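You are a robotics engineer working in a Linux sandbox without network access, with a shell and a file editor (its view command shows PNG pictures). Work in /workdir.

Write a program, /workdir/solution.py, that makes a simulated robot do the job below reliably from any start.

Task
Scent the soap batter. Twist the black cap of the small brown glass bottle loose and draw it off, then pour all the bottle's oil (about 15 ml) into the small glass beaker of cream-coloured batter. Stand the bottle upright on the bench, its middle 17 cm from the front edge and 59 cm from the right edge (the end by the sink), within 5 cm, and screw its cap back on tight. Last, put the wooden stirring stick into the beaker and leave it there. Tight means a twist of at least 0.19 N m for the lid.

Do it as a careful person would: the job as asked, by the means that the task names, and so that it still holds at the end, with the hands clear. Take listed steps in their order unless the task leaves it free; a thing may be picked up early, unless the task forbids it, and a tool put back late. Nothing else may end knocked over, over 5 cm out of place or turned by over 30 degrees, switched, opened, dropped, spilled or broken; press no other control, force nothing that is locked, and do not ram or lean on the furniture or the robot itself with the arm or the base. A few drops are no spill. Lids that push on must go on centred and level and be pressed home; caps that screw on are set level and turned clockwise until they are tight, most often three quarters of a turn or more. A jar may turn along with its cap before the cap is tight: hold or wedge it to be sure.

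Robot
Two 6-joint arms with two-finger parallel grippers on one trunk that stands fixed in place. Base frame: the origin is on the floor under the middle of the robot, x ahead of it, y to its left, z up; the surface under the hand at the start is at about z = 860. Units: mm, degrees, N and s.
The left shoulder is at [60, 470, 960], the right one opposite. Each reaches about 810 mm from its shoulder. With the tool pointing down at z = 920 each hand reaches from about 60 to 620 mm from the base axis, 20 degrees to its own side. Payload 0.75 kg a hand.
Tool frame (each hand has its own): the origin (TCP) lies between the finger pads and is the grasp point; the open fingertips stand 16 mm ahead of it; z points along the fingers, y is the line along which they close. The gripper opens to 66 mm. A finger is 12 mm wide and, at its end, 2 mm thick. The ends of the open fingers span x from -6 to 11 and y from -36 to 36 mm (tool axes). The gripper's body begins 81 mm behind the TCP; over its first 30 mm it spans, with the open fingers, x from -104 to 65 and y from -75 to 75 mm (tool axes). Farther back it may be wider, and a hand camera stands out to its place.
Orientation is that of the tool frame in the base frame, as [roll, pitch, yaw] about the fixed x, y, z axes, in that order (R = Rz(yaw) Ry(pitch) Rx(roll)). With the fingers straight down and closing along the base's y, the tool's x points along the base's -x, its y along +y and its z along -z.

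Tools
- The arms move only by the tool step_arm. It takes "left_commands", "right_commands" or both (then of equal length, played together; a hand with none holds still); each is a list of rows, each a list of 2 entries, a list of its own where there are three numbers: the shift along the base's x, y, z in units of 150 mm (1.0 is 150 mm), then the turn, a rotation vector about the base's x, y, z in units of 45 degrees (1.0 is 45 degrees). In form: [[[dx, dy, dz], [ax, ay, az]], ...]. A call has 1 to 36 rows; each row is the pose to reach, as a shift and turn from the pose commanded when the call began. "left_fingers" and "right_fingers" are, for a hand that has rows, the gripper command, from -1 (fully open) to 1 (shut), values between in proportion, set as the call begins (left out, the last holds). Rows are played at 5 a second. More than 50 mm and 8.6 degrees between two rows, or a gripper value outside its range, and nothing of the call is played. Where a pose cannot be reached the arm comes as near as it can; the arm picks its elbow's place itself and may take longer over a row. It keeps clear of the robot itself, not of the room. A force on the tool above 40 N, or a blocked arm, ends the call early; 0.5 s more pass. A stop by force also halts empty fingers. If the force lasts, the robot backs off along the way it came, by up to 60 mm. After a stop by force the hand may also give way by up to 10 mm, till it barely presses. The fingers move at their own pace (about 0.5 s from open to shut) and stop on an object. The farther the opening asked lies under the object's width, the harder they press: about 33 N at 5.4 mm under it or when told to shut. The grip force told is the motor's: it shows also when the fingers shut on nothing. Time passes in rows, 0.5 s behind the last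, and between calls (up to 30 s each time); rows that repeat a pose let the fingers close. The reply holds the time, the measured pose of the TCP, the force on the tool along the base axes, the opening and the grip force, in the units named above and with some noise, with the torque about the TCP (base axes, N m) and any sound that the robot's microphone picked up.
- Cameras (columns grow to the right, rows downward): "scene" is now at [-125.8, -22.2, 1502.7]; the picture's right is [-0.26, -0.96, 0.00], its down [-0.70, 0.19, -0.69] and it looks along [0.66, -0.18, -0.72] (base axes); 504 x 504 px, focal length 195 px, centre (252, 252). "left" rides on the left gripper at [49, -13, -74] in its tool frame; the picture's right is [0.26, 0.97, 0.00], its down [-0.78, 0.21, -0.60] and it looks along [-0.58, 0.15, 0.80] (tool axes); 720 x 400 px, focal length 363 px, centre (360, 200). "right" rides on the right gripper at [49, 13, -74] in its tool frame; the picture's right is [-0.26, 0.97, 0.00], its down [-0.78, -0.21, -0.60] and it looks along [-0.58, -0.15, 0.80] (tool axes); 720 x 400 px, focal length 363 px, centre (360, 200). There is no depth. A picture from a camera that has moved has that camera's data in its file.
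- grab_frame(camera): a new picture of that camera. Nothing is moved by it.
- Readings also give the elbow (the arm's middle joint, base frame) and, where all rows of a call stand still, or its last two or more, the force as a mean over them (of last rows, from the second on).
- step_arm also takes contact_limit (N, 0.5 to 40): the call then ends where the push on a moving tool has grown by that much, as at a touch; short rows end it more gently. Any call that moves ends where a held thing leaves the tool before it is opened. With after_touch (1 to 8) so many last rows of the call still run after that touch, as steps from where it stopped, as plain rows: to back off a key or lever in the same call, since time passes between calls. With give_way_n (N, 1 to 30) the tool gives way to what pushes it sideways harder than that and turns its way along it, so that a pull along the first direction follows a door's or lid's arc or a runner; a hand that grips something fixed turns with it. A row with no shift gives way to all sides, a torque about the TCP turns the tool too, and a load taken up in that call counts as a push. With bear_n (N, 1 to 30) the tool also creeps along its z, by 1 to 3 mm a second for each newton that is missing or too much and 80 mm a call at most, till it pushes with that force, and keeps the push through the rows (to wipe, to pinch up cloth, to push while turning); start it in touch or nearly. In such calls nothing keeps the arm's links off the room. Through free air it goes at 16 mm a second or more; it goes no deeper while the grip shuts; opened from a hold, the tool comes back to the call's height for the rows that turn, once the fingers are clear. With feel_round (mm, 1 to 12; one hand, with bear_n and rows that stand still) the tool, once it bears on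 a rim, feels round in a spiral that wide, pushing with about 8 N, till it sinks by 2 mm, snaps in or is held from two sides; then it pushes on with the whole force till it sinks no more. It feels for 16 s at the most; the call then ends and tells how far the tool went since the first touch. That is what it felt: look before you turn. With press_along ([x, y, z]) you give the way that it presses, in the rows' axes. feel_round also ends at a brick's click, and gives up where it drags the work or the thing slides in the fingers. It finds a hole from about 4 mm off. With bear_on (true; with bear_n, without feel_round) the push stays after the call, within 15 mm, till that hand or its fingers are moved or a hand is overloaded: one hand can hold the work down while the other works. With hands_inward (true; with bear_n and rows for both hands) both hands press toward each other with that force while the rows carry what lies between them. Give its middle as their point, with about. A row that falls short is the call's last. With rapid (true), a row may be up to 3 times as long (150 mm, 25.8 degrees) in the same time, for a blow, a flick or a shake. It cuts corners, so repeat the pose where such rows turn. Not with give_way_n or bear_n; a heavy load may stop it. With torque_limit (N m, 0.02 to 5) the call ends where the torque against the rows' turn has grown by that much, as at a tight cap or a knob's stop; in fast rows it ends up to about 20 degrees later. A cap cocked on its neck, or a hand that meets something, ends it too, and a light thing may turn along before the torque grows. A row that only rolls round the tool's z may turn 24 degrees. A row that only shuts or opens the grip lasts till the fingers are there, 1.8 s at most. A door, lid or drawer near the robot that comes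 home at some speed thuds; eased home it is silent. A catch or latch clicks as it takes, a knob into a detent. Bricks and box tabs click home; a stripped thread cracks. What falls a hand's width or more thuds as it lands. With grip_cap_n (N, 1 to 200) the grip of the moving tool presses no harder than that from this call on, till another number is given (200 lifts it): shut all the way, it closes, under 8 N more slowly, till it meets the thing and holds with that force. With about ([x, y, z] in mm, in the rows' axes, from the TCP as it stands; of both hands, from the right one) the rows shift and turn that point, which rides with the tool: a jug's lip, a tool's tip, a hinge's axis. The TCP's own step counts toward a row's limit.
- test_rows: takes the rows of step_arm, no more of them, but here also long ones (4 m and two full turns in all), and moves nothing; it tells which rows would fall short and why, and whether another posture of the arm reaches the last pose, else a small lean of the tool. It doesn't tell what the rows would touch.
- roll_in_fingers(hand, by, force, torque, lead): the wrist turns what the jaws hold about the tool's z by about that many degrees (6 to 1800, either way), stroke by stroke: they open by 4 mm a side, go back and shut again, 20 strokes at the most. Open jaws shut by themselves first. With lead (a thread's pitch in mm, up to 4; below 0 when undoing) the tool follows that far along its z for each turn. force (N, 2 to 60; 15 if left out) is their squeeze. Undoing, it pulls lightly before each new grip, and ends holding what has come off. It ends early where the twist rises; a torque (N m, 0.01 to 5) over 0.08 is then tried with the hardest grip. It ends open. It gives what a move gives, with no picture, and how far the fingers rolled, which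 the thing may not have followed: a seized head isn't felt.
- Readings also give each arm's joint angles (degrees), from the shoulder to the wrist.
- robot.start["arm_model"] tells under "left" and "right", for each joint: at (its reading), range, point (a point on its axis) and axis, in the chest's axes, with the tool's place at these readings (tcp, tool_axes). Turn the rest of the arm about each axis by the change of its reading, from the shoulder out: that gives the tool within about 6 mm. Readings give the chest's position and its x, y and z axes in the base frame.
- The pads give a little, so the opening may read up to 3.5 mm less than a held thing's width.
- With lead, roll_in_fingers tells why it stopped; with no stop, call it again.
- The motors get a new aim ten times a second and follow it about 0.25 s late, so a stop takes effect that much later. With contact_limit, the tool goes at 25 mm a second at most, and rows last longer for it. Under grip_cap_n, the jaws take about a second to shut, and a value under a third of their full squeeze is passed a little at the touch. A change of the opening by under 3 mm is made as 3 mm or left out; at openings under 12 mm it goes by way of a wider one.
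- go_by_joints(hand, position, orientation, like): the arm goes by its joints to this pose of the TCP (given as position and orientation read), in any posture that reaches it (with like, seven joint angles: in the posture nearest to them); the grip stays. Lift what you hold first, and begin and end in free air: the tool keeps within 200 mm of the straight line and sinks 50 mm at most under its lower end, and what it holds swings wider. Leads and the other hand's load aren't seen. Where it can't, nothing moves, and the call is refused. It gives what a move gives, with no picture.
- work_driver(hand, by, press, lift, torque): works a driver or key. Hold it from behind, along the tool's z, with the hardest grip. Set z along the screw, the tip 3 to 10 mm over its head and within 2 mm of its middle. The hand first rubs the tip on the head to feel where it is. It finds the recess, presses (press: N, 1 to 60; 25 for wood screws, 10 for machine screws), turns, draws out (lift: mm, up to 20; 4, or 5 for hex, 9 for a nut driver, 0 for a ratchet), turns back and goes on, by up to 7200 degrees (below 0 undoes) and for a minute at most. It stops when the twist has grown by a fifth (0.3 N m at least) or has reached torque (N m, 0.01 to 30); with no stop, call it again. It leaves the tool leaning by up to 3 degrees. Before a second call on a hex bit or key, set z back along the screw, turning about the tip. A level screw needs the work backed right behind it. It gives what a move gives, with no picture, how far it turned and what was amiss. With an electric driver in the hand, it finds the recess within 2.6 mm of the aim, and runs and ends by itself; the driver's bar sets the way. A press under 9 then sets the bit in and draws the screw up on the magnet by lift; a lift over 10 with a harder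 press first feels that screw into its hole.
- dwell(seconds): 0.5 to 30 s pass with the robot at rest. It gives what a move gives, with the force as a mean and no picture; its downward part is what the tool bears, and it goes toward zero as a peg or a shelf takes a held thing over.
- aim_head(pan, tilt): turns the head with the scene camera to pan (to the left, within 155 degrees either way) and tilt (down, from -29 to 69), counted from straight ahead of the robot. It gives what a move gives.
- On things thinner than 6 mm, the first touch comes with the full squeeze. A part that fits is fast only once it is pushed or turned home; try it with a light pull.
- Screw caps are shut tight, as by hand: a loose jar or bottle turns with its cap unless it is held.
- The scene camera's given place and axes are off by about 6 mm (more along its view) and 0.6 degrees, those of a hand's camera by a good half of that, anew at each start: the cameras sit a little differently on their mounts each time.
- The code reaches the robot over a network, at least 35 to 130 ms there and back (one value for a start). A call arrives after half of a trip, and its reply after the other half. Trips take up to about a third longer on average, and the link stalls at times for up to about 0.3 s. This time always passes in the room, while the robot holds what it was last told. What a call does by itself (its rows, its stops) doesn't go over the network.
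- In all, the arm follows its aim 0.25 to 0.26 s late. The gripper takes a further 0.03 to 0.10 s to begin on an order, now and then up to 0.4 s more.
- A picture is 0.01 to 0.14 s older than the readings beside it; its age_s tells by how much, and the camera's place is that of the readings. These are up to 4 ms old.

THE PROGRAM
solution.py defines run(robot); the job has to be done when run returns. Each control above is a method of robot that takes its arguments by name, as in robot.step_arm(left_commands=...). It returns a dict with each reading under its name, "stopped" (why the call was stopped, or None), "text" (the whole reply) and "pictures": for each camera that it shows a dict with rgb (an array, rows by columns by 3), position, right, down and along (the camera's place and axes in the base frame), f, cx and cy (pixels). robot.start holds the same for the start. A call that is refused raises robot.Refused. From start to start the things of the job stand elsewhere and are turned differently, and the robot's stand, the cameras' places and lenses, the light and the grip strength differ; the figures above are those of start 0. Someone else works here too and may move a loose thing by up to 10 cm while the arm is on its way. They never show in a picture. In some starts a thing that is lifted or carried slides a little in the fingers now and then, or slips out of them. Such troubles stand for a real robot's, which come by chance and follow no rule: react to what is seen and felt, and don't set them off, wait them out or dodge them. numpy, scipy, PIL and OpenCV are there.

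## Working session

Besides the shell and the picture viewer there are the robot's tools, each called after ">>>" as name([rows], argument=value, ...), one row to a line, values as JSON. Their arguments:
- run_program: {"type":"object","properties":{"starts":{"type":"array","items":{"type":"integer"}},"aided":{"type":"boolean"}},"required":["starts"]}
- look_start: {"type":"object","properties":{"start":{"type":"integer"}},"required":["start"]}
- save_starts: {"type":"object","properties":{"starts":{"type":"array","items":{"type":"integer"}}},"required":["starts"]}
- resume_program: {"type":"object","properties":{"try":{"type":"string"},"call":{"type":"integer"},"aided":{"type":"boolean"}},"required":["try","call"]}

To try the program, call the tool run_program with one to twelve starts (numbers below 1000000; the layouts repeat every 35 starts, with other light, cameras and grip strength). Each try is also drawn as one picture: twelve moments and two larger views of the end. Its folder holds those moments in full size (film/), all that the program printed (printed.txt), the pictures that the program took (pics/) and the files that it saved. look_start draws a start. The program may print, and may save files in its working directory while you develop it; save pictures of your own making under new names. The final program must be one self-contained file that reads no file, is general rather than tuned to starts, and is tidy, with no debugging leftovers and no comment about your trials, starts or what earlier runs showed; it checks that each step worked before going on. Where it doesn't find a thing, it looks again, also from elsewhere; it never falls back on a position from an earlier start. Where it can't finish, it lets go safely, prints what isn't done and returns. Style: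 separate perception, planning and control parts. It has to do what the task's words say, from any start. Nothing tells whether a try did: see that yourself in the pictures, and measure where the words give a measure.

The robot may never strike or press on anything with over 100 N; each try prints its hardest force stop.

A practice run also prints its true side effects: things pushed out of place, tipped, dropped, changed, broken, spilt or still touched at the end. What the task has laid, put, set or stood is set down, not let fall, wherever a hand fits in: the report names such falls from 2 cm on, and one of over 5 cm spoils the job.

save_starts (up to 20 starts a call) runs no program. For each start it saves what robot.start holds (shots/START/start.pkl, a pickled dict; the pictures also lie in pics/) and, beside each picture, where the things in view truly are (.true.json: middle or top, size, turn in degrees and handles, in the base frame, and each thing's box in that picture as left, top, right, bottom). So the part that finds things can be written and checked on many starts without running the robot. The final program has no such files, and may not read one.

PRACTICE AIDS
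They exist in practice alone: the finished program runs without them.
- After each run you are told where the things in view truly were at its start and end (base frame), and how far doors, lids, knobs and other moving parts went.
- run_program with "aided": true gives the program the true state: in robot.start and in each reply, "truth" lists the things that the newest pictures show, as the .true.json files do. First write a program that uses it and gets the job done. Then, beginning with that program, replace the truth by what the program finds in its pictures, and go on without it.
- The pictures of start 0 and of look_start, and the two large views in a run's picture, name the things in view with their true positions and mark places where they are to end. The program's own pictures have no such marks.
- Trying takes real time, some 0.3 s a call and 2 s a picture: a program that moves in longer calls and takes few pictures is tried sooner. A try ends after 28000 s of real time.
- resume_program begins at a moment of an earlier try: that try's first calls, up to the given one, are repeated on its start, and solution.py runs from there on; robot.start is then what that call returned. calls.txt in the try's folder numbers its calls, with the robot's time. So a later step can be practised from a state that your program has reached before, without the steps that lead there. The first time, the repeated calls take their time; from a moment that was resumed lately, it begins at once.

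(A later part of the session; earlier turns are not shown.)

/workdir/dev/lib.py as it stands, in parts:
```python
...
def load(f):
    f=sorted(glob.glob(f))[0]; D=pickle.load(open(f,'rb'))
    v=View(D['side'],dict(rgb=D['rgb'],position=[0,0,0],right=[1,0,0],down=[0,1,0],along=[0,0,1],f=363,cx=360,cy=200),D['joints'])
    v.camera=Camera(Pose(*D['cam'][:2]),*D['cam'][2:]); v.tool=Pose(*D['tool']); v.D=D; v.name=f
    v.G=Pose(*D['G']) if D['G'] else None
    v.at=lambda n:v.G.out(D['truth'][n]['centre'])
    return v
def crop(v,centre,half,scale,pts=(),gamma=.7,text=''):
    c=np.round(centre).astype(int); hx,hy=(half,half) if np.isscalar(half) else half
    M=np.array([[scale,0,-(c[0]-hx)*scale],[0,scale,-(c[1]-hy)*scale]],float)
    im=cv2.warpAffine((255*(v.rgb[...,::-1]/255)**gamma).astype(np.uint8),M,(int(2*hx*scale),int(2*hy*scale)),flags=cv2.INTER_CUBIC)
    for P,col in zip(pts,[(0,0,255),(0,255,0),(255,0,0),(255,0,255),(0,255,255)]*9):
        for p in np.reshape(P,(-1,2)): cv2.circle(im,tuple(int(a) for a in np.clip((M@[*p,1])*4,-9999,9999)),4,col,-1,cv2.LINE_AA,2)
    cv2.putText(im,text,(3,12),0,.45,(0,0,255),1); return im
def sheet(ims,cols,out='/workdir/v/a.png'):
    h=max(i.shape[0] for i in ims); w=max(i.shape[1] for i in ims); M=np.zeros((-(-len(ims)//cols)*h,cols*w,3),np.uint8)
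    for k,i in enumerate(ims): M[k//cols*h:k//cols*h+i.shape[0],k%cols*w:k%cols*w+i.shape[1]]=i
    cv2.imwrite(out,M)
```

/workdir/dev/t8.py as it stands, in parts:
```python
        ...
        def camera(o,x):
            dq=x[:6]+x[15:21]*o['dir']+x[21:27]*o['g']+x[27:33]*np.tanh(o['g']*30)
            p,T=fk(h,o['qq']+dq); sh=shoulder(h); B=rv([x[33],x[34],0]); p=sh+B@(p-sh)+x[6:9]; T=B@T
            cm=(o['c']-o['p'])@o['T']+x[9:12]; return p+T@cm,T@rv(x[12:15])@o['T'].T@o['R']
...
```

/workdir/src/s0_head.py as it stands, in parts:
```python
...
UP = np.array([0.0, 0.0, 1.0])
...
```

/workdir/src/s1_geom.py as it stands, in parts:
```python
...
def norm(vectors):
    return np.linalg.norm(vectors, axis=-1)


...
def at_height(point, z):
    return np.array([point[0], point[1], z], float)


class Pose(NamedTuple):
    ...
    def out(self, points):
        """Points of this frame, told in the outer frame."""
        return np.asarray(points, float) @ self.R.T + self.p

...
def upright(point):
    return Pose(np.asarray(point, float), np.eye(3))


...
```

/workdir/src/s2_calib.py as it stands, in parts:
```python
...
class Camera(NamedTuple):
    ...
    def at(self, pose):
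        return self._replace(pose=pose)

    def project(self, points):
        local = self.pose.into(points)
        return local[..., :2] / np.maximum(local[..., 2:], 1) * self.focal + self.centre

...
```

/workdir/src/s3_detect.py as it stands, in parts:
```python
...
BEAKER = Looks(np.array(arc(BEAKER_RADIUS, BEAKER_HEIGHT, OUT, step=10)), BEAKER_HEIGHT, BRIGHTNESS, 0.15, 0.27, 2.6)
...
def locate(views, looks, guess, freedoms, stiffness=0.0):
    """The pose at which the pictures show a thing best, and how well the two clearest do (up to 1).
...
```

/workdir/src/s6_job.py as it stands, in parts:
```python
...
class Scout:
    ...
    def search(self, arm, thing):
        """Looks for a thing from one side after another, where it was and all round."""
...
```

```bash
cd /workdir && grep -n -A400 "INJECT drop_stick" runs/028_start5/log.txt | grep -v "^[0-9]*-[0-9]* [0-9.]* \(follow\|_play\|grip\)" | cut -c1-200 | head -90; cat dev/u1.py
```

```text
396:INJECT drop_stick_take_stick
400-!! take_stick held thing left the tool
401-!! put_stick held thing left the tool
402-== regroup 292
408-== put_stick 297
410-    v063_r_put_stick ties 0 sti[ 704.1 -298.8  946. ]y-47.0t33
412-    v064_r_put_stick ties 17 sti[ 704.1 -298.8  946. ]y-47.0t33
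413-      loc stick8.2 2 r140 f2 m0.27 [ 643. -344.  864.] [0. 0.] err[-61.  -45.2  13. ]
414-      loc stick6.2 2 r140 f2 m0.23 [ 642.8 -342.1  864. ] [0. 0.] err[-61.3 -43.3  13. ]
415-      loc stick4.2 2 r140 f2 m0.27 [ 627.1 -267.3  864. ] [0. 0.] err[-76.9  31.4  13. ]
416-      loc stick8.2 2 r60 f4 m0.39 [ 740.5 -276.3  864. ] [-23.6 -19.5] err[-2.8 -9.9 -1.7]
417-      loc stick6.2 2 r60 f4 m0.44 [ 742.8 -253.5  864. ] [-22.1 -23.2] err[ 2.1  6.8 -3.3]
418-      loc stick4.2 2 r60 f4 m0.59 [ 740.9 -253.4  864. ] [-24.2 -20.8] err[-3.2 10.9 -3.1]
419-      stands_in False
420-== take_stick 301
422-    v065_r_take_stick ties 0 sti[ 704.1 -298.8  946. ]y-47.0t33
423-      loc stick4.2 1 r14 f2 m0.52 [ 742.9 -258.6  864. ] [-24.2 -20.8] err[-1.2  5.7 -3.1]
424-      loc stick8.2 3 r14 f4 m0.44 [ 760.7 -264.3  864. ] [-28.3 -18.7] err[ 9.7  3.5 -5.4]
425-      loc stick6.2 3 r14 f4 m0.66 [ 754.4 -263.5  864. ] [-27.4 -18.2] err[ 5.   5.1 -4.2]
426-      loc stick4.2 3 r14 f4 m0.58 [ 747.4 -261.2  864. ] [-26.2 -18.5] err[-0.2  6.9 -3.3]
427-!! take_stick there is no way to get at the stick
428-!! put_stick there is no way to get at the stick
429-== regroup 303
435-== put_stick 308
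437-    v066_r_put_stick ties 0 sti[ 704.1 -298.8  946. ]y-47.0t33
439-    v067_r_put_stick ties 22 sti[ 704.1 -298.8  946. ]y-47.0t33
440-      loc stick8.2 2 r140 f2 m0.31 [ 705.8 -152.5  864. ] [0. 0.] err[  1.7 146.3  13. ]
441-      loc stick6.2 2 r140 f2 m0.32 [ 703.1 -141.   864. ] [0. 0.] err[ -0.9 157.8  13. ]
442-      loc stick4.2 2 r140 f2 m0.27 [ 636.6 -268.   864. ] [0. 0.] err[-67.5  30.7  13. ]
443-      loc stick8.2 2 r60 f4 m0.37 [ 786.9 -351.   864. ] [-25.1  18.5] err[ 41.2 -21.5  -2.3]
444-      loc stick6.2 2 r60 f4 m0.38 [ 783.5 -349.2  864. ] [-24.9  17.8] err[ 38.2 -20.9  -1.7]
445-      loc stick4.2 2 r60 f4 m0.40 [ 782.5 -356.6  864. ] [-24.6  21.7] err[ 37.6 -21.9  -4.1]
447-    v068_r_put_stick ties 9 sti[ 704.1 -298.8  946. ]y-47.0t33
449-    v069_r_put_stick ties 43 sti[ 704.1 -298.8  946. ]y-47.0t33
450-      loc stick8.2 2 r140 f2 m0.28 [ 606.2 -258.3  864. ] [0. 0.] err[-97.8  40.5  13. ]
451-      loc stick6.2 2 r140 f2 m0.28 [ 641.7 -150.6  864. ] [0. 0.] err[-62.4 148.2  13. ]
452-      loc stick4.2 2 r140 f2 m0.27 [ 644.1 -151.5  864. ] [0. 0.] err[-59.9 147.3  13. ]
453-      loc stick8.2 2 r60 f4 m0.40 [ 715.3 -233.5  864. ] [-25.8  -5.6] err[-31.6  56.    2.3]
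454-      loc stick6.2 2 r60 f4 m0.43 [ 743.1 -253.5  864. ] [-24.9 -19.6] err[-2.2 12.9 -2.8]
455-      loc stick4.2 2 r60 f4 m0.63 [ 741.  -255.8  864. ] [-25.  -19.2] err[-4.6 11.2 -2.7]
456-      stands_in False
457-== take_stick 316
458-!! take_stick there is no way to get at the stick
459-!! put_stick there is no way to get at the stick
460-== regroup 316
465-== put_stick 320
467-    v070_r_put_stick ties 0 sti[ 704.1 -298.8  946. ]y-47.0t33
469-    v071_r_put_stick ties 34 sti[ 704.1 -298.8  946. ]y-47.0t33
470-      loc stick8.2 2 r140 f2 m0.27 [ 692.7 -149.9  864. ] [0. 0.] err[-11.4 148.8  13. ]
471-      loc stick6.2 2 r140 f2 m0.26 [ 693.6 -151.4  864. ] [0. 0.] err[-10.5 147.3  13. ]
472-      loc stick4.2 2 r140 f2 m0.28 [ 638.5 -265.   864. ] [0. 0.] err[-65.5  33.8  13. ]
473-      loc stick8.2 2 r60 f4 m0.33 [ 731.  -249.5  864. ] [-16.5 -24.5] err[-0.5  8.6 -0.6]
474-      loc stick6.2 2 r60 f4 m0.38 [ 728.3 -251.   864. ] [-16.4 -24.1] err[-3.   7.9 -0.2]
475-      loc stick4.2 2 r60 f4 m0.46 [ 722.6 -253.6  864. ] [-15.6 -23.4] err[-7.4  6.4  0.8]
476-      stands_in False
477-== take_stick 324
479-    v072_r_take_stick ties 0 sti[ 704.1 -298.8  946. ]y-47.0t33
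480-      loc stick4.2 1 r14 f2 m0.55 [ 714.4 -252.9  864. ] [-15.6 -23.4] err[-15.5   7.1   0.8]
481-      loc stick8.2 3 r14 f4 m0.43 [ 734.3 -244.5  864. ] [-17.5 -26. ] err[ 1.3 11.1 -2.4]
482-      loc stick6.2 3 r14 f4 m0.57 [ 738.5 -259.5  864. ] [-20.2 -20.9] err[ 0.9  4.5 -0.2]
483-      loc stick4.2 3 r14 f4 m0.57 [ 731.2 -261.8  864. ] [-19.7 -20.7] err[-5.6  2.6  0.3]
488-    v073_r_put_stick ties 0 sti[ 660.1 -342.8 1054. ]y-26.0t33
489-      loc stick4.2 1 r1 f4 m0.53 [ 688.  -302.5  969.7] [-19.3 -20.9] err[-4.2  5.6 -1.9]
490-      loc stick4.2 1 r10 f4 m0.67 [ 678.6 -299.1  967.4] [-16.3 -22.2] err[-8.5  7.1 -3.3]
491-      find_in_hand Pose([-142.2    1.3   89.5],[ 49.2  -0.5 -29.3])
496-    v074_l_put_stick ties 238 sti[ 517.7  -58.1 1083. ]y9.0t19
497-      loc BEAKE 1 r14 f2 m0.39 [502.2 -36.8 860. ] [0. 0.] err[-2.4  2.3  0.5]
498-    v075_r_put_stick ties 0 sti[ 517.7  -58.1 1083. ]y9.0t19
499-      loc stick4.2 1 r1 f4 m0.54 [499.1 -32.2 988.3] [  3.2 -15.1] err[-13.2   0.9  -3.2]
500-      loc stick4.2 1 r10 f4 m0.59 [515.5 -29.9 989.7] [ -3.1 -16.3] err[-7.3  1.2 -2.3]
501-      find_in_hand Pose([-142.2    1.3   89.5],[ 49.2  -0.5 -29.3])
508-    v076_l_put_stick ties 300 sti[505.7 -58.1 948. ]y1.0t30
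509-      stick_has_come True
513-== check_bottle 347
516-    v077_l_check_bottle ties 150 oil[373.4  78.7 900. ]y-60.0t0 lid[373.4  78.7 935. ]y40.0t0
518-    v078_l_check_bottle ties 261 oil[373.4  78.7 900. ]y-60.0t0 lid[373.4  78.7 935. ]y40.0t0
519-      loc SHUT_ 2 r140 f2 m0.69 [372.   79.7 860. ] [0. 0.] err[-1.4  1.1 -1. ]
520-      loc LOOSE 2 r140 f2 m0.60 [372.1  82.2 860. ] [0. 0.] err[-1.3  3.5  3. ]
521-      loc OPEN_ 2 r140 f2 m0.34 [372.9  76.1 860. ] [0. 0.] err[-0.5 -2.6  0. ]
522-      loc SHUT_ 2 r14 f2 m0.69 [372.   79.8 860. ] [0. 0.] err[-1.4  1.1 -1. ]
523-      loc LOOSE 2 r14 f2 m0.60 [372.1  82.1 860. ] [0. 0.] err[-1.3  3.5  3. ]
524-      loc OPEN_ 2 r14 f2 m0.34 [372.9  76.  860. ] [0. 0.] err[-0.5 -2.6  0. ]
from lib import *
d=sys.argv[1]; ks=eval(sys.argv[2]); sc=float(sys.argv[3]); cols=int(sys.argv[4])
ims=[]
for k in ks:
    v=load(f'/workdir/runs/{d}/v{k:03d}_*'); ims.append(crop(v,(360,200),(360,200),sc,text=os.path.basename(v.name)[:-4]))
sheet(ims,cols)
```

```bash
cd /workdir/dev && python3 u1.py 028_start5 "[72,73,74,75]" 1 2; cat lib.py; ls /workdir/v
```

```text
import glob,sys,os,json
exec(''.join(open(f).read() for f in sorted(glob.glob('/workdir/src/s[0-4]*.py'))))
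import pickle,time
np.set_printoptions(precision=1,suppress=True,linewidth=190)
def load(f):
    f=sorted(glob.glob(f))[0]; D=pickle.load(open(f,'rb'))
    v=View(D['side'],dict(rgb=D['rgb'],position=[0,0,0],right=[1,0,0],down=[0,1,0],along=[0,0,1],f=363,cx=360,cy=200),D['joints'])
    v.camera=Camera(Pose(*D['cam'][:2]),*D['cam'][2:]); v.tool=Pose(*D['tool']); v.D=D; v.name=f
    v.G=Pose(*D['G']) if D['G'] else None
    v.at=lambda n:v.G.out(D['truth'][n]['centre'])
    return v
def crop(v,centre,half,scale,pts=(),gamma=.7,text=''):
    c=np.round(centre).astype(int); hx,hy=(half,half) if np.isscalar(half) else half
    M=np.array([[scale,0,-(c[0]-hx)*scale],[0,scale,-(c[1]-hy)*scale]],float)
    im=cv2.warpAffine((255*(v.rgb[...,::-1]/255)**gamma).astype(np.uint8),M,(int(2*hx*scale),int(2*hy*scale)),flags=cv2.INTER_CUBIC)
    for P,col in zip(pts,[(0,0,255),(0,255,0),(255,0,0),(255,0,255),(0,255,255)]*9):
        for p in np.reshape(P,(-1,2)): cv2.circle(im,tuple(int(a) for a in np.clip((M@[*p,1])*4,-9999,9999)),4,col,-1,cv2.LINE_AA,2)
    cv2.putText(im,text,(3,12),0,.45,(0,0,255),1); return im
def sheet(ims,cols,out='/workdir/v/a.png'):
    h=max(i.shape[0] for i in ims); w=max(i.shape[1] for i in ims); M=np.zeros((-(-len(ims)//cols)*h,cols*w,3),np.uint8)
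    for k,i in enumerate(ims): M[k//cols*h:k//cols*h+i.shape[0],k%cols*w:k%cols*w+i.shape[1]]=i
    cv2.imwrite(out,M)
a.png
b.png
m1.png
m2.png
m3.png
```

View /workdir/v/a.png

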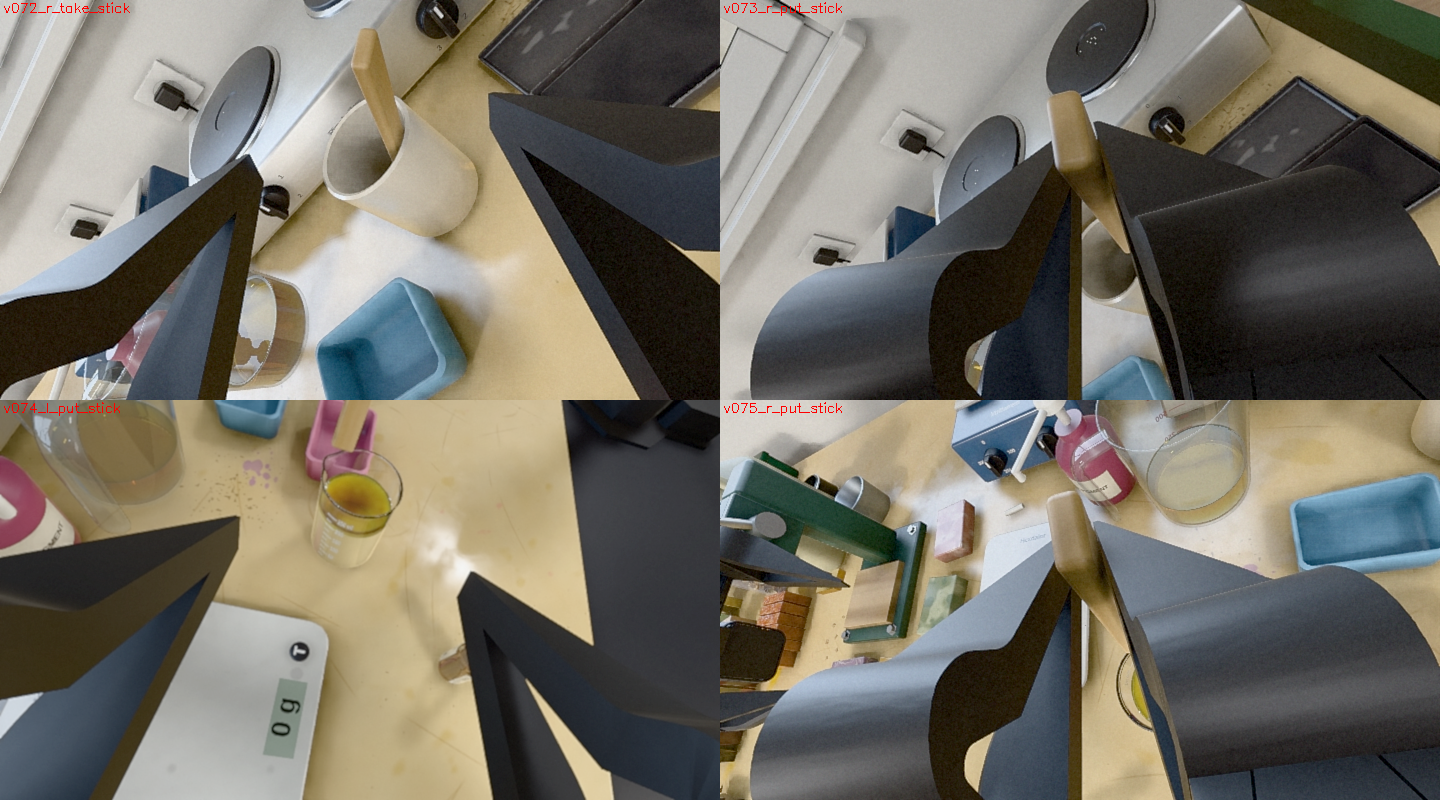

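```bash
cd /workdir/dev && cat > u20.py <<'E'
from lib import *
ims=[]
for d in sorted(glob.glob('/workdir/runs/02[67]_start*'))[:12:2]:
    fl=sorted(glob.glob(d+'/v*_l_put_stick.pkl'))[0]; k=int(os.path.basename(fl)[1:4])
    for f in (fl,f'{d}/v{k+1:03d}_*'):
        v=load(f); ims.append(crop(v,(360,140),(180,140),1,text=d[-7:]+os.path.basename(v.name)[:6]))
sheet(ims,4)
E
python3 u20.py; grep -h -B3 -A3 "find_in_hand" /workdir/runs/027_start4[2-6]/log.txt | grep "stick" | cut -c1-150 | head -40
```

```text
    v047_r_put_stick ties 0 sti[ 707.4 -284.4 1080. ]y-90.0t0
      loc stick8.2 1 r1 f4 m0.83 [ 718.2 -284.7  986. ] [-4.1  0.4] err[4.1 0.4 0.8]
      loc stick8.2 1 r10 f4 m0.85 [ 719.3 -284.5  985.2] [-3.7  0.4] err[ 5.8  0.6 -0. ]
    v049_r_put_stick ties 0 sti[ 567.3  -57.4 1079. ]y-76.0t16
      loc stick8.2 1 r1 f4 m0.91 [569.1 -29.6 985.8] [  2.3 -15. ] err[ 5.6  2.9 -1.6]
      loc stick8.2 1 r10 f4 m0.96 [565.2 -29.8 984.3] [  4.2 -14.7] err[ 4.8  3.3 -3.1]
    v047_r_put_stick ties 0 sti[ 718.  -279.9 1077. ]y-90.0t0
      loc stick8.2 1 r1 f4 m0.78 [ 720.7 -281.1  981.2] [0.  0.6] err[ 2.7 -0.2 -0.8]
      loc stick8.2 1 r10 f4 m0.78 [ 721.2 -281.1  981.1] [-0.1  0.6] err[ 3.  -0.2 -0.9]
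    v049_r_put_stick ties 0 sti[ 557.4  -21.3 1081. ]y-76.0t17
      loc stick8.2 1 r1 f4 m0.79 [554.1   5.  986.9] [  3.3 -15.4] err[ 2.1  0.8 -2.7]
      loc stick8.2 1 r10 f4 m0.86 [553.2   5.2 984.9] [  3.2 -15.4] err[ 1.1  1.  -4.7]
    v047_r_put_stick ties 0 sti[ 722.8 -283.2 1080. ]y-90.0t0
      loc stick8.2 1 r1 f4 m0.81 [ 716.3 -278.9  986.2] [ 2.8 -0.9] err[-1.7  2.9  1.1]
      loc stick8.2 1 r10 f4 m0.90 [ 720.3 -279.2  986.4] [ 1.6 -0.8] err[0.1 2.8 1.4]
    v049_r_put_stick ties 0 sti[ 428.8  -58.2 1082. ]y-76.0t16
      loc stick8.2 1 r1 f4 m0.84 [422.8 -30.6 987.6] [  1.7 -15.6] err[-3.1  1.7 -3. ]
      loc stick8.2 1 r10 f4 m0.93 [427.9 -29.1 985.2] [  0.1 -15.8] err[-0.7  2.9 -5.5]
```

View /workdir/v/a.png

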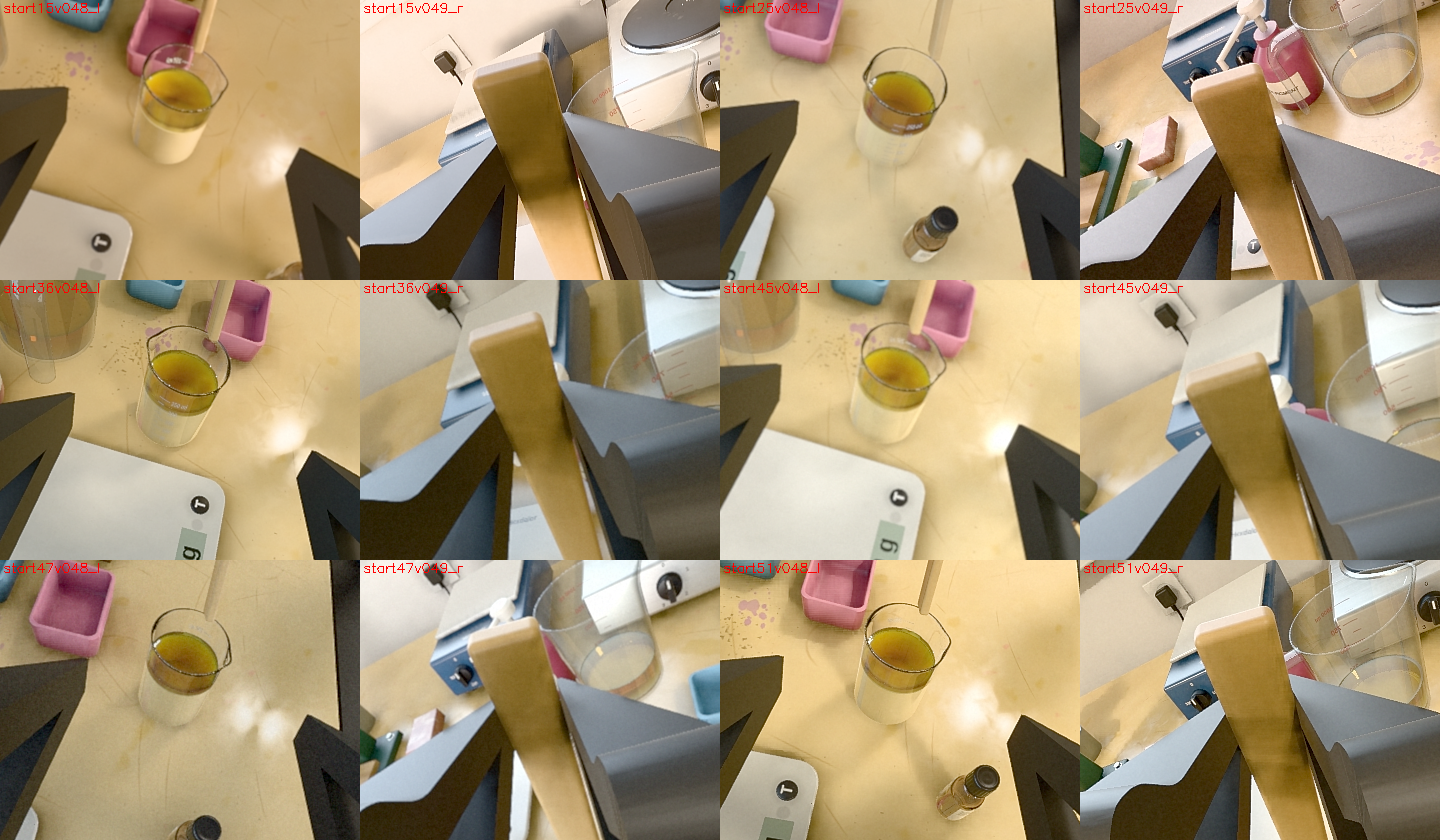

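```bash
cd /workdir/dev && cat > u21.py <<'E'
from lib import *
for d in sorted(glob.glob('/workdir/runs/02[678]_start*')):
    fs=sorted(glob.glob(d+'/v*_l_put_stick.pkl'))
    if len(fs)<2: continue
    v=load(fs[-2]); t=v.D['truth']['stirring stick']
    if d.endswith('15'): print(t)
    L=open(d+'/log.txt').read().split(os.path.basename(fs[-2])[:-4])[1].split('\n')
    print(d[-11:],v.at('stirring stick')-v.at('batter beaker'),t.get('tilt'),t.get('yaw'),t.get('size'),[l.strip()[12:] for l in L[:6] if 'loc stick' in l])
E
python3 u21.py
```

```text
{'name': 'stirring stick', 'centre': [549.0, -62.0, 1081.0], 'size': [16.0, 7.0, 190.0], 'yaw': -82.0, 'tilt': 16, 'foot_top_z': [987.0, 1175.0]}
026_start15 [  5.1 -22.  174. ] 16 -82.0 [16.0, 7.0, 190.0] [' 1 r1 f4 m0.90 [545.3 -32.  988.2] [  2.  -15.2] err[ 2.9  1.8 -1.3]', ' 1 r10 f4 m0.95 [531.4 -33.7 987.5] [  7.1 -14.4] err[-2.5  1.4 -2.4]']
026_start17 [  1.1 -21.  171. ] 16 -81.0 [16.0, 7.0, 190.0] [' 1 r1 f4 m0.74 [481.2 -38.2 986.7] [  2.  -15.5] err[2.7 2.1 0.2]', ' 1 r10 f4 m0.82 [477.4 -38.1 985.2] [  4.2 -15.1] err[ 2.5  2.7 -1.4]']
026_start25 [ -2. -21. 174.] 17 -76.0 [16.0, 7.0, 190.0] [' 1 r1 f4 m0.83 [410.2 -23.4 987.6] [  2.5 -15.2] err[ 3.3  1.2 -1.9]', ' 1 r10 f4 m0.93 [406.5 -23.1 985.1] [  4.9 -14.8] err[ 3.6  2.2 -4.4]']
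026_start30 [  6. -19. 169.] 16 -77.0 [16.0, 7.0, 190.0] [' 1 r1 f4 m0.70 [539.1 -43.  984.9] [  2.  -15.5] err[-1.1 -1.8  0.3]', ' 1 r10 f4 m0.81 [536.6 -43.2 982.2] [  2.5 -15.4] err[-2.8 -1.9 -2.4]']
027_start36 [ -1.8 -21.  173. ] 17 -76.0 [16.0, 7.0, 190.0] [' 1 r1 f4 m0.75 [564.9  13.6 986.8] [  3.3 -15.3] err[ 4.6  2.  -2.8]', ' 1 r10 f4 m0.95 [559.3  13.  985.2] [  4.9 -15. ] err[ 1.7  1.9 -4.5]']
027_start42 [  0. -20. 172.] 16 -76.0 [16.0, 7.0, 190.0] [' 1 r1 f4 m0.91 [569.1 -29.6 985.8] [  2.3 -15. ] err[ 5.6  2.9 -1.6]', ' 1 r10 f4 m0.96 [565.2 -29.8 984.3] [  4.2 -14.7] err[ 4.8  3.3 -3.1]']
027_start45 [  4. -21. 174.] 17 -76.0 [16.0, 7.0, 190.0] [' 1 r1 f4 m0.79 [554.1   5.  986.9] [  3.3 -15.4] err[ 2.1  0.8 -2.7]', ' 1 r10 f4 m0.86 [553.2   5.2 984.9] [  3.2 -15.4] err[ 1.1  1.  -4.7]']
027_start46 [  8. -22. 174.] 16 -76.0 [16.0, 7.0, 190.0] [' 1 r1 f4 m0.84 [422.8 -30.6 987.6] [  1.7 -15.6] err[-3.1  1.7 -3. ]', ' 1 r10 f4 m0.93 [427.9 -29.1 985.2] [  0.1 -15.8] err[-0.7  2.9 -5.5]']
027_start47 [  4.1 -21.  174. ] 16 -81.0 [16.0, 7.0, 190.0] [' 1 r1 f4 m0.80 [404.  -18.3 987. ] [  3.2 -15.4] err[ 0.2 -0.  -2.6]', ' 1 r10 f4 m0.79 [403.6 -18.2 986.8] [  3.5 -15.3] err[ 0.3  0.1 -2.8]']
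027_start48 [ -0.1 -22.  172. ] 16 -76.0 [16.0, 7.0, 190.0] [' 1 r1 f4 m0.78 [566.5  -0.9 988.6] [  3.5 -15. ] err[ 4.9 -0.7  1.1]', ' 1 r10 f4 m0.97 [561.8  -0.2 983.8] [  5.7 -14.6] err[ 4.   0.7 -3.9]']
027_start51 [  2.3 -24.  171. ] 16 -81.0 [16.0, 7.0, 190.0] [' 1 r1 f4 m0.79 [455.1 -19.2 986.6] [  1.9 -15.4] err[ 2.   2.7 -0.9]', ' 1 r10 f4 m0.95 [460.6 -18.2 985.6] [  0.3 -15.7] err[ 4.8  3.4 -2. ]']
027_start53 [ -1.3 -18.  171. ] 16 -76.0 [16.0, 7.0, 190.0] [' 1 r1 f4 m0.79 [483.4  -6.7 986.1] [  3.6 -15.3] err[ 6.   1.4 -0.5]', ' 1 r10 f4 m0.94 [481.7  -5.7 982.5] [  4.5 -15.1] err[ 5.8  2.7 -4.1]']
/028_start0 [ -2.1 -22.  180. ] 16 -75.0 [16.0, 7.0, 190.0] [' 1 r1 f4 m0.89 [477.5 -20.7 990.2] [  3.3 -15.3] err[ 2.5  4.5 -5.4]', ' 1 r10 f4 m0.95 [469.6 -22.8 991.6] [  6.6 -14.7] err[ 0.1  3.4 -4.2]']
/028_start2 [ -1.9 -21.  167. ] 16 -77.0 [16.0, 7.0, 190.0] [' 1 r1 f4 m0.88 [526.1   6.8 982.4] [  3.7 -14.7] err[ 3.9  1.6 -1. ]', ' 1 r10 f4 m0.95 [521.6   6.6 979.2] [  5.1 -14.4] err[ 1.9  1.9 -4.2]']
/028_start5 [ 13. -19. 176.] 19 9.0 [16.0, 7.0, 190.0] [' 1 r1 f4 m0.54 [499.1 -32.2 988.3] [  3.2 -15.1] err[-13.2   0.9  -3.2]', ' 1 r10 f4 m0.59 [515.5 -29.9 989.7] [ -3.1 -16.3] err[-7.3  1.2 -2.3]']
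```

```bash
cd /workdir && grep -A400 "INJECT drop_stick" runs/028_start4/log.txt | grep -E "loc |!!|ties" | cut -c1-120 | awk '/loc/{ if ($6>="m0.42") print; next} {print}' | head -50; echo; for d in runs/02[67]_start*; do grep "loc stick" $d/log.txt | awk '{printf "%s:%s ", $4,$6}' | cut -c1-90; echo; done; grep -A12 "== put_stick" runs/028_start2/log.txt | head -0; grep -B1 "loc BEAK.* 1 r14" runs/02[678]_start*/log.txt | grep loc | awk '{print $7}' | sort | uniq -c | tr '\n' ' '
```

```text
!! put_stick held thing left the tool
    v048_r_put_stick ties 105 sti[ 491.  -395.1  868. ]y-10.0t90
    v049_r_put_stick ties 105 sti[ 491.  -395.1  868. ]y-10.0t90
    v050_r_put_stick ties 34 sti[ 491.  -395.1  868. ]y-10.0t90
    v051_r_put_stick ties 48 sti[ 491.  -395.1  868. ]y-10.0t90
      loc stick4.2 2 r60 f4 m0.42 [ 710.7 -246.5  864. ] [-25.5  -5.6] err[177.4 139.3  80.6]
    v052_r_put_stick ties 13 sti[ 491.  -395.1  868. ]y-10.0t90
    v053_r_put_stick ties 43 sti[ 491.  -395.1  868. ]y-10.0t90
      loc stick6.2 2 r140 f2 m0.46 [638.6  -4.3 864. ] [0. 0.] err[147.6 390.8  91. ]
      loc stick4.2 2 r140 f2 m0.43 [626.  -56.6 864. ] [0. 0.] err[135.  338.5  91. ]
    v054_r_take_stick ties 0 sti[ 491.  -395.1  868. ]y-10.0t90
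!! take_stick the stick is not where it was
!! put_stick the stick is not where it was
    v055_r_put_stick ties 60 sti[ 491.  -395.1  868. ]y-10.0t90
    v056_r_put_stick ties 97 sti[ 491.  -395.1  868. ]y-10.0t90
      loc stick6.2 2 r140 f2 m0.45 [625.1 -46.7 864. ] [0. 0.] err[134.2 348.4  91. ]
    v057_r_take_stick ties 20 sti[ 491.  -395.1  868. ]y-10.0t90
      loc stick6.2 1 r14 f2 m0.56 [625.5 -40.4 864. ] [0. 0.] err[134.5 354.8  91. ]
      loc stick6.2 3 r14 f4 m0.45 [627.5 -45.6 864. ] [-0.8 -0.4] err[135.1 348.9  91. ]
!! take_stick the right fingers missed the stick
!! put_stick the right fingers missed the stick
    v058_r_put_stick ties 62 sti[ 491.  -395.1  868. ]y-10.0t90
    v059_r_put_stick ties 74 sti[ 491.  -395.1  868. ]y-10.0t90
      loc stick8.2 2 r140 f2 m0.42 [634.4  -3.  864. ] [0. 0.] err[143.4 392.2  91. ]
      loc stick6.2 2 r140 f2 m0.49 [635.3  -4.4 864. ] [0. 0.] err[144.4 390.8  91. ]
      loc stick4.2 2 r140 f2 m0.42 [577.7 -11.8 864. ] [0. 0.] err[ 86.7 383.4  91. ]
    v060_r_take_stick ties 38 sti[ 491.  -395.1  868. ]y-10.0t90
!! take_stick the stick is not where it was
!! put_stick the stick is not where it was
    v061_r_put_stick ties 89 sti[ 491.  -395.1  868. ]y-10.0t90
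    v062_r_put_stick ties 118 sti[ 491.  -395.1  868. ]y-10.0t90
      loc stick6.2 2 r140 f2 m0.43 [625.2 -46.  864. ] [0. 0.] err[134.3 349.1  91. ]
      loc stick8.2 2 r60 f4 m0.46 [694.1  -6.7 864. ] [-25.6 -15. ] err[160.7 363.6  77.3]
      loc stick6.2 2 r60 f4 m0.50 [699.4   6.9 864. ] [-26.5  -0.5] err[164.4 401.3  80.2]
      loc stick4.2 2 r60 f4 m0.55 [697.1  10.4 864. ] [-26.3  -2. ] err[162.6 402.3  80.4]
!! take_stick there is no way to get at the stick
!! put_stick there is no way to get at the stick

r140:m0.81 r140:m0.66 r140:m0.61 r14:m0.88 r14:m0.90 r14:m0.68 r14:m0.63 r1:m0.93 r10:m0.8

r140:m0.79 r140:m0.60 r140:m0.54 r14:m0.82 r14:m0.85 r14:m0.66 r14:m0.59 r1:m0.79 r10:m0.8

r140:m0.78 r140:m0.69 r140:m0.57 r14:m0.81 r14:m0.86 r14:m0.72 r14:m0.60 r1:m0.82 r10:m0.8

r140:m0.73 r140:m0.54 r140:m0.52 r14:m0.92 r14:m0.84 r14:m0.58 r14:m0.59 r1:m0.71 r10:m0.8

r140:m0.79 r140:m0.65 r140:m0.57 r14:m0.73 r14:m0.83 r14:m0.69 r14:m0.58 r1:m0.80 r10:m0.9

r140:m0.80 r140:m0.65 r140:m0.57 r14:m0.62 r14:m0.85 r14:m0.68 r14:m0.60 r1:m0.83 r10:m0.8

r140:m0.78 r140:m0.59 r140:m0.56 r14:m0.85 r14:m0.85 r14:m0.63 r14:m0.57 r1:m0.78 r10:m0.7

r140:m0.82 r140:m0.64 r140:m0.60 r14:m0.85 r14:m0.89 r14:m0.67 r14:m0.61 r1:m0.81 r10:m0.9

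r140:m0.79 r140:m0.64 r140:m0.56 r14:m0.87 r14:m0.82 r14:m0.64 r14:m0.58 r1:m0.85 r10:m0.8

r140:m0.74 r140:m0.71 r140:m0.56 r14:m0.78 r14:m0.86 r14:m0.71 r14:m0.60 r1:m0.79 r10:m0.8

r140:m0.82 r140:m0.60 r140:m0.53 r14:m0.88 r14:m0.81 r14:m0.61 r14:m0.58 r1:m0.59 r10:m0.9

r140:m0.77 r140:m0.65 r140:m0.55 r14:m0.83 r14:m0.87 r14:m0.67 r14:m0.63 r1:m0.74 r10:m0.8

      2 m0.00       1 m0.18       2 m0.33       2 m0.35       1 m0.39       2 m0.44       1 m0.45       1 m0.47       2 m0.56       1 m0.58       1 m0.59       1 m0.60       2 m0.61       1 m0.64       1 m0.66       1 m0.68       1 m0.69       2 m0.73       3 m0.74       2 m0.77       1 m0.80       2 m0.83       1 m0.90 
```

```bash
cd /workdir && grep -B1 "loc BEAK.* 1 r14" runs/02[678]_start*/log.txt | grep -v "^--" | paste - - | awk '{print $2,$1,$(NF>0?0:0)}' | sed -E 's/ties.*loc BEAKE 1 r14 f2//; s/runs.//; s/.log.txt-//' | awk '{print $1,$2,$5,$6,$7,$8,$9,$10,$11,$12,$13,$14,$15,$16}' | sort -k3 | head -12; cd dev; cat > u22.py <<'E'
from lib import *
import re
rows=[]
for d in sorted(glob.glob('/workdir/runs/02[678]_start*')):
    L=open(d+'/log.txt').read().split('\n')
    for a,b in zip(L,L[1:]):
        if 'loc BEAKE 1 r14' in b: rows.append((float(re.search(r' m([0-9.]+)',b)[1]),d,a.split()[0]))
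rows.sort(); ims=[]
for m,d,n in rows[:10]:
    v=load(f'{d}/{n}.pkl'); c=v.camera.project(v.at('batter beaker')+25*UP)
    ims.append(crop(v,c,70,2,text=f'{d[-7:]} {n[:9]} {m}',gamma=1))
sheet(ims,5)
E
python3 u22.py
```

```text
v042_l_pour 028_start0 m0.00 [411.6 29.1 860. ] [0. 0.] err[-71. 57.6 0.5]  
v077_l_put_stick 028_start0 m0.00 [549. -73.1 860. ] [0. 0.] err[ 66.5 -44.6 0.5] 
v059_l_put_stick 028_start2 m0.18 [530.2 7.3 860. ] [0. 0.] err[0. 5.5 0.5]  
v048_l_put_stick 026_start30 m0.33 [537. -48.1 860. ] [0. 0.] err[-0.5 -0.2 0.5]  
v048_l_put_stick 027_start45 m0.33 [556.8 0.7 860. ] [0. 0.] err[3.4 1. 0.5]  
v063_l_put_stick 028_start2 m0.35 [530.6 2.9 860. ] [0. 0.] err[0.5 1. 0.5]  
v048_l_put_stick 026_start15 m0.35 [543. -36.1 860. ] [0. 0.] err[2.5 1. 0.5]  
v074_l_put_stick 028_start5 m0.39 [502.2 -36.8 860. ] [0. 0.] err[-2.4 2.3 0.5]  
v048_l_put_stick 026_start17 m0.44 [480.7 -44.8 860. ] [0. 0.] err[-0.1 0.1 0.5]  
v048_l_put_stick 027_start42 m0.44 [570.4 -35.7 860. ] [0. 0.] err[3. 1.8 0.5]  
v048_l_put_stick 026_start25 m0.45 [411.4 -27.1 860. ] [0. 0.] err[-1.7 1.7 0.5]  
v081_l_put_stick 028_start0 m0.47 [483. -25.6 860. ] [0. 0.] err[0.4 2.9 0.5]  
```

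View /workdir/v/a.png

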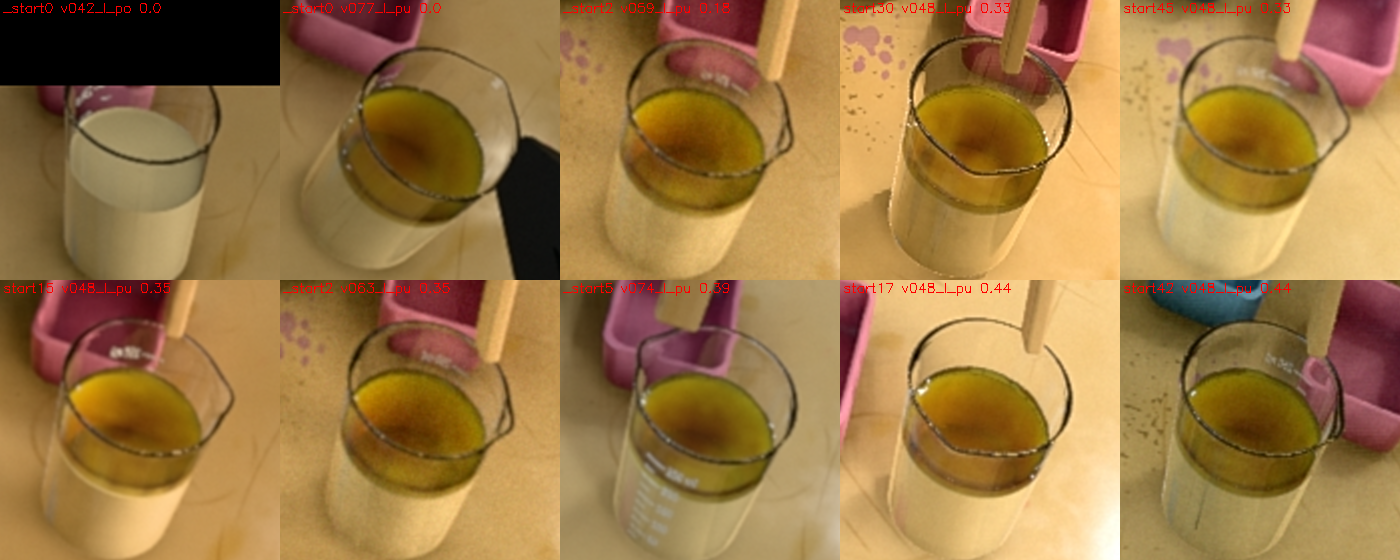

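```bash
cd /workdir/dev && nproc && cat > u23.py <<'E'
from lib import *
from multiprocessing import Pool
cv2.setNumThreads(1)
fs=[f for d in sorted(glob.glob('/workdir/runs/02[678]_start*')) for f in sorted(glob.glob(d+'/v*_l_pour.pkl'))[:1]+sorted(glob.glob(d+'/v*_l_put_stick.pkl'))[-2:-1]+sorted(glob.glob(d+'/v01[56]_r*'))[:1]]
VAR=[([1/3,1/3,1/3],.15,2.6),([1,0,0],.15,2.6),([.6,.4,0],.15,2.6),([1,0,0],.1,2.6),([.7,.3,0],.1,3.2)]
def one(f):
    v=load(f); t=at_height(v.at('batter beaker'),860); out=[]
    for w,c,lw in VAR:
        L=BEAKER._replace(shade=np.array(w,float),contrast=c,line_width=lw); fr=[[14,0,0,0,0,0],[0,14,0,0,0,0]]
        p,m=locate([v],L,upright(t+[3,-4,0]),fr)
        bad=max(locate([v],L,upright(t+o),fr)[1] for o in ([30,0,0],[0,-35,0],[0,40,0],[-45,10,0],[60,-60,0]))
        out.append((m,norm((p.p-t)[:2]),bad))
    return out
with Pool(4) as P: R=np.array(P.map(one,fs))
np.set_printoptions(precision=2)
for kind in('l_pour','l_put','_r_'):
    k=[kind in os.path.basename(f) for f in fs]; print(kind,sum(k))
    for i,var in enumerate(VAR): r=R[k,i]; print('  ',var,'low',np.sort(r[:,0])[:4],'med',np.median(r[:,0]).round(2),'err',np.sort(r[:,1])[-3:],'false',np.sort(r[:,2])[-3:])
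E
time python3 u23.py
```

```text
2
l_pour 16
   ([0.3333333333333333, 0.3333333333333333, 0.3333333333333333], 0.15, 2.6) low [0.51 0.56 0.58 0.6 ] med 0.73 err [3.39 3.61 4.33] false [0.08 0.08 0.1 ]
   ([1, 0, 0], 0.15, 2.6) low [0.5  0.56 0.58 0.6 ] med 0.71 err [3.4  3.59 4.36] false [0.06 0.06 0.06]
   ([0.6, 0.4, 0], 0.15, 2.6) low [0.51 0.54 0.56 0.59] med 0.71 err [3.39 3.57 4.32] false [0.06 0.07 0.07]
   ([1, 0, 0], 0.1, 2.6) low [0.52 0.63 0.64 0.65] med 0.75 err [3.32 3.64 4.37] false [0.07 0.08 0.09]
   ([0.7, 0.3, 0], 0.1, 3.2) low [0.53 0.64 0.67 0.7 ] med 0.79 err [3.4  3.86 4.35] false [0.11 0.11 0.12]
l_put 15
   ([0.3333333333333333, 0.3333333333333333, 0.3333333333333333], 0.15, 2.6) low [0.33 0.33 0.35 0.35] med 0.45 err [3.46 3.56 4.15] false [0.07 0.07 0.08]
   ([1, 0, 0], 0.15, 2.6) low [0.42 0.45 0.46 0.46] med 0.53 err [3.53 3.63 4.14] false [0.08 0.09 0.11]
   ([0.6, 0.4, 0], 0.15, 2.6) low [0.41 0.42 0.43 0.45] med 0.52 err [3.49 3.59 4.2 ] false [0.09 0.1  0.12]
   ([1, 0, 0], 0.1, 2.6) low [0.51 0.53 0.54 0.55] med 0.6 err [3.56 3.64 4.15] false [0.11 0.13 0.14]
   ([0.7, 0.3, 0], 0.1, 3.2) low [0.54 0.54 0.54 0.56] med 0.63 err [3.45 3.52 4.25] false [0.13 0.14 0.15]
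_r_ 16
   ([0.3333333333333333, 0.3333333333333333, 0.3333333333333333], 0.15, 2.6) low [0.48 0.49 0.5  0.52] med 0.69 err [2.41 2.81 3.59] false [0.11 0.11 0.11]
   ([1, 0, 0], 0.15, 2.6) low [0.48 0.5  0.51 0.54] med 0.7 err [2.74 2.79 3.36] false [0.1 0.1 0.1]
   ([0.6, 0.4, 0], 0.15, 2.6) low [0.49 0.5  0.51 0.54] med 0.7 err [2.59 2.8  3.44] false [0.1  0.1  0.11]
   ([1, 0, 0], 0.1, 2.6) low [0.52 0.53 0.54 0.55] med 0.73 err [2.55 2.72 3.26] false [0.11 0.13 0.13]
   ([0.7, 0.3, 0], 0.1, 3.2) low [0.55 0.56 0.57 0.6 ] med 0.77 err [2.5  3.19 3.95] false [0.14 0.16 0.18]
real	1m17.383s
user	2m30.050s
sys	0m2.151s
```

```bash
cd /workdir/dev && cat > u24.py <<'E'
from lib import *
from multiprocessing import Pool
cv2.setNumThreads(1)
ds=sorted(glob.glob('/workdir/runs/02[678]_start*'))
VAR=[([1/3,1/3,1/3],.15,2.6),([1,0,0],.1,2.6)]
def one(d):
    vs=[load(f'{d}/v{k:03d}_*') for k in range(3,15)]; two=[load(f'{d}/v{k:03d}_*') for k in (15,16)]
    t=at_height(two[-1].at('batter beaker'),860); out=[]
    for w,c,lw in VAR:
        L=BEAKER._replace(shade=np.array(w,float),contrast=c,line_width=lw)
        p,m=locate(vs,L,upright([470,0,860]),[[270,0,0,0,0,0],[0,400,0,0,0,0]])
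        fr=[[140,0,0,0,0,0],[0,140,0,0,0,0]]
        p2,m2=locate(two,L,upright(t+[40,-60,0]),fr)
        bad=max(locate(two,L,upright(t+o),fr)[1] for o in ([160,0,0],[0,-160,0],[0,160,0]))
        out+=[m,norm((p.p-t)[:2]),m2,norm((p2.p-t)[:2]),bad]
    return out
np.set_printoptions(precision=2)
with Pool(2) as P: print(np.array(P.map(one,ds)))
E
time python3 u24.py
```

```text
[[0.49 1.32 0.66 1.28 0.13 0.52 1.38 0.71 1.26 0.12]
 [0.47 1.42 0.65 2.09 0.09 0.54 1.38 0.66 2.1  0.11]
 [0.6  2.05 0.7  2.72 0.11 0.63 2.   0.72 2.67 0.12]
 [0.63 1.68 0.83 1.52 0.11 0.65 1.89 0.86 1.64 0.08]
 [0.28 3.94 0.51 2.02 0.13 0.31 3.98 0.57 1.95 0.12]
 [0.26 0.59 0.57 1.76 0.09 0.31 0.59 0.62 1.69 0.08]
 [0.24 1.19 0.45 1.07 0.11 0.26 1.12 0.49 1.16 0.09]
 [0.54 1.25 0.72 0.3  0.08 0.57 1.08 0.74 0.59 0.09]
 [0.61 1.65 0.67 1.8  0.1  0.64 1.54 0.75 1.65 0.1 ]
 [0.44 1.34 0.67 1.89 0.1  0.46 1.44 0.74 1.98 0.13]
 [0.57 1.76 0.69 1.32 0.1  0.6  1.69 0.71 1.47 0.1 ]
 [0.44 1.99 0.65 1.3  0.08 0.49 1.98 0.72 1.24 0.11]
 [0.43 2.28 0.63 1.2  0.08 0.43 2.31 0.69 1.23 0.09]
 [0.34 0.96 0.49 1.23 0.1  0.35 1.15 0.56 0.82 0.09]
 [0.6  2.51 0.74 1.17 0.13 0.59 2.56 0.74 1.26 0.14]
 [0.48 3.99 0.6  3.82 0.08 0.52 3.87 0.67 2.5  0.09]]
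real	1m27.565s
user	2m40.274s
sys	0m11.162s
```

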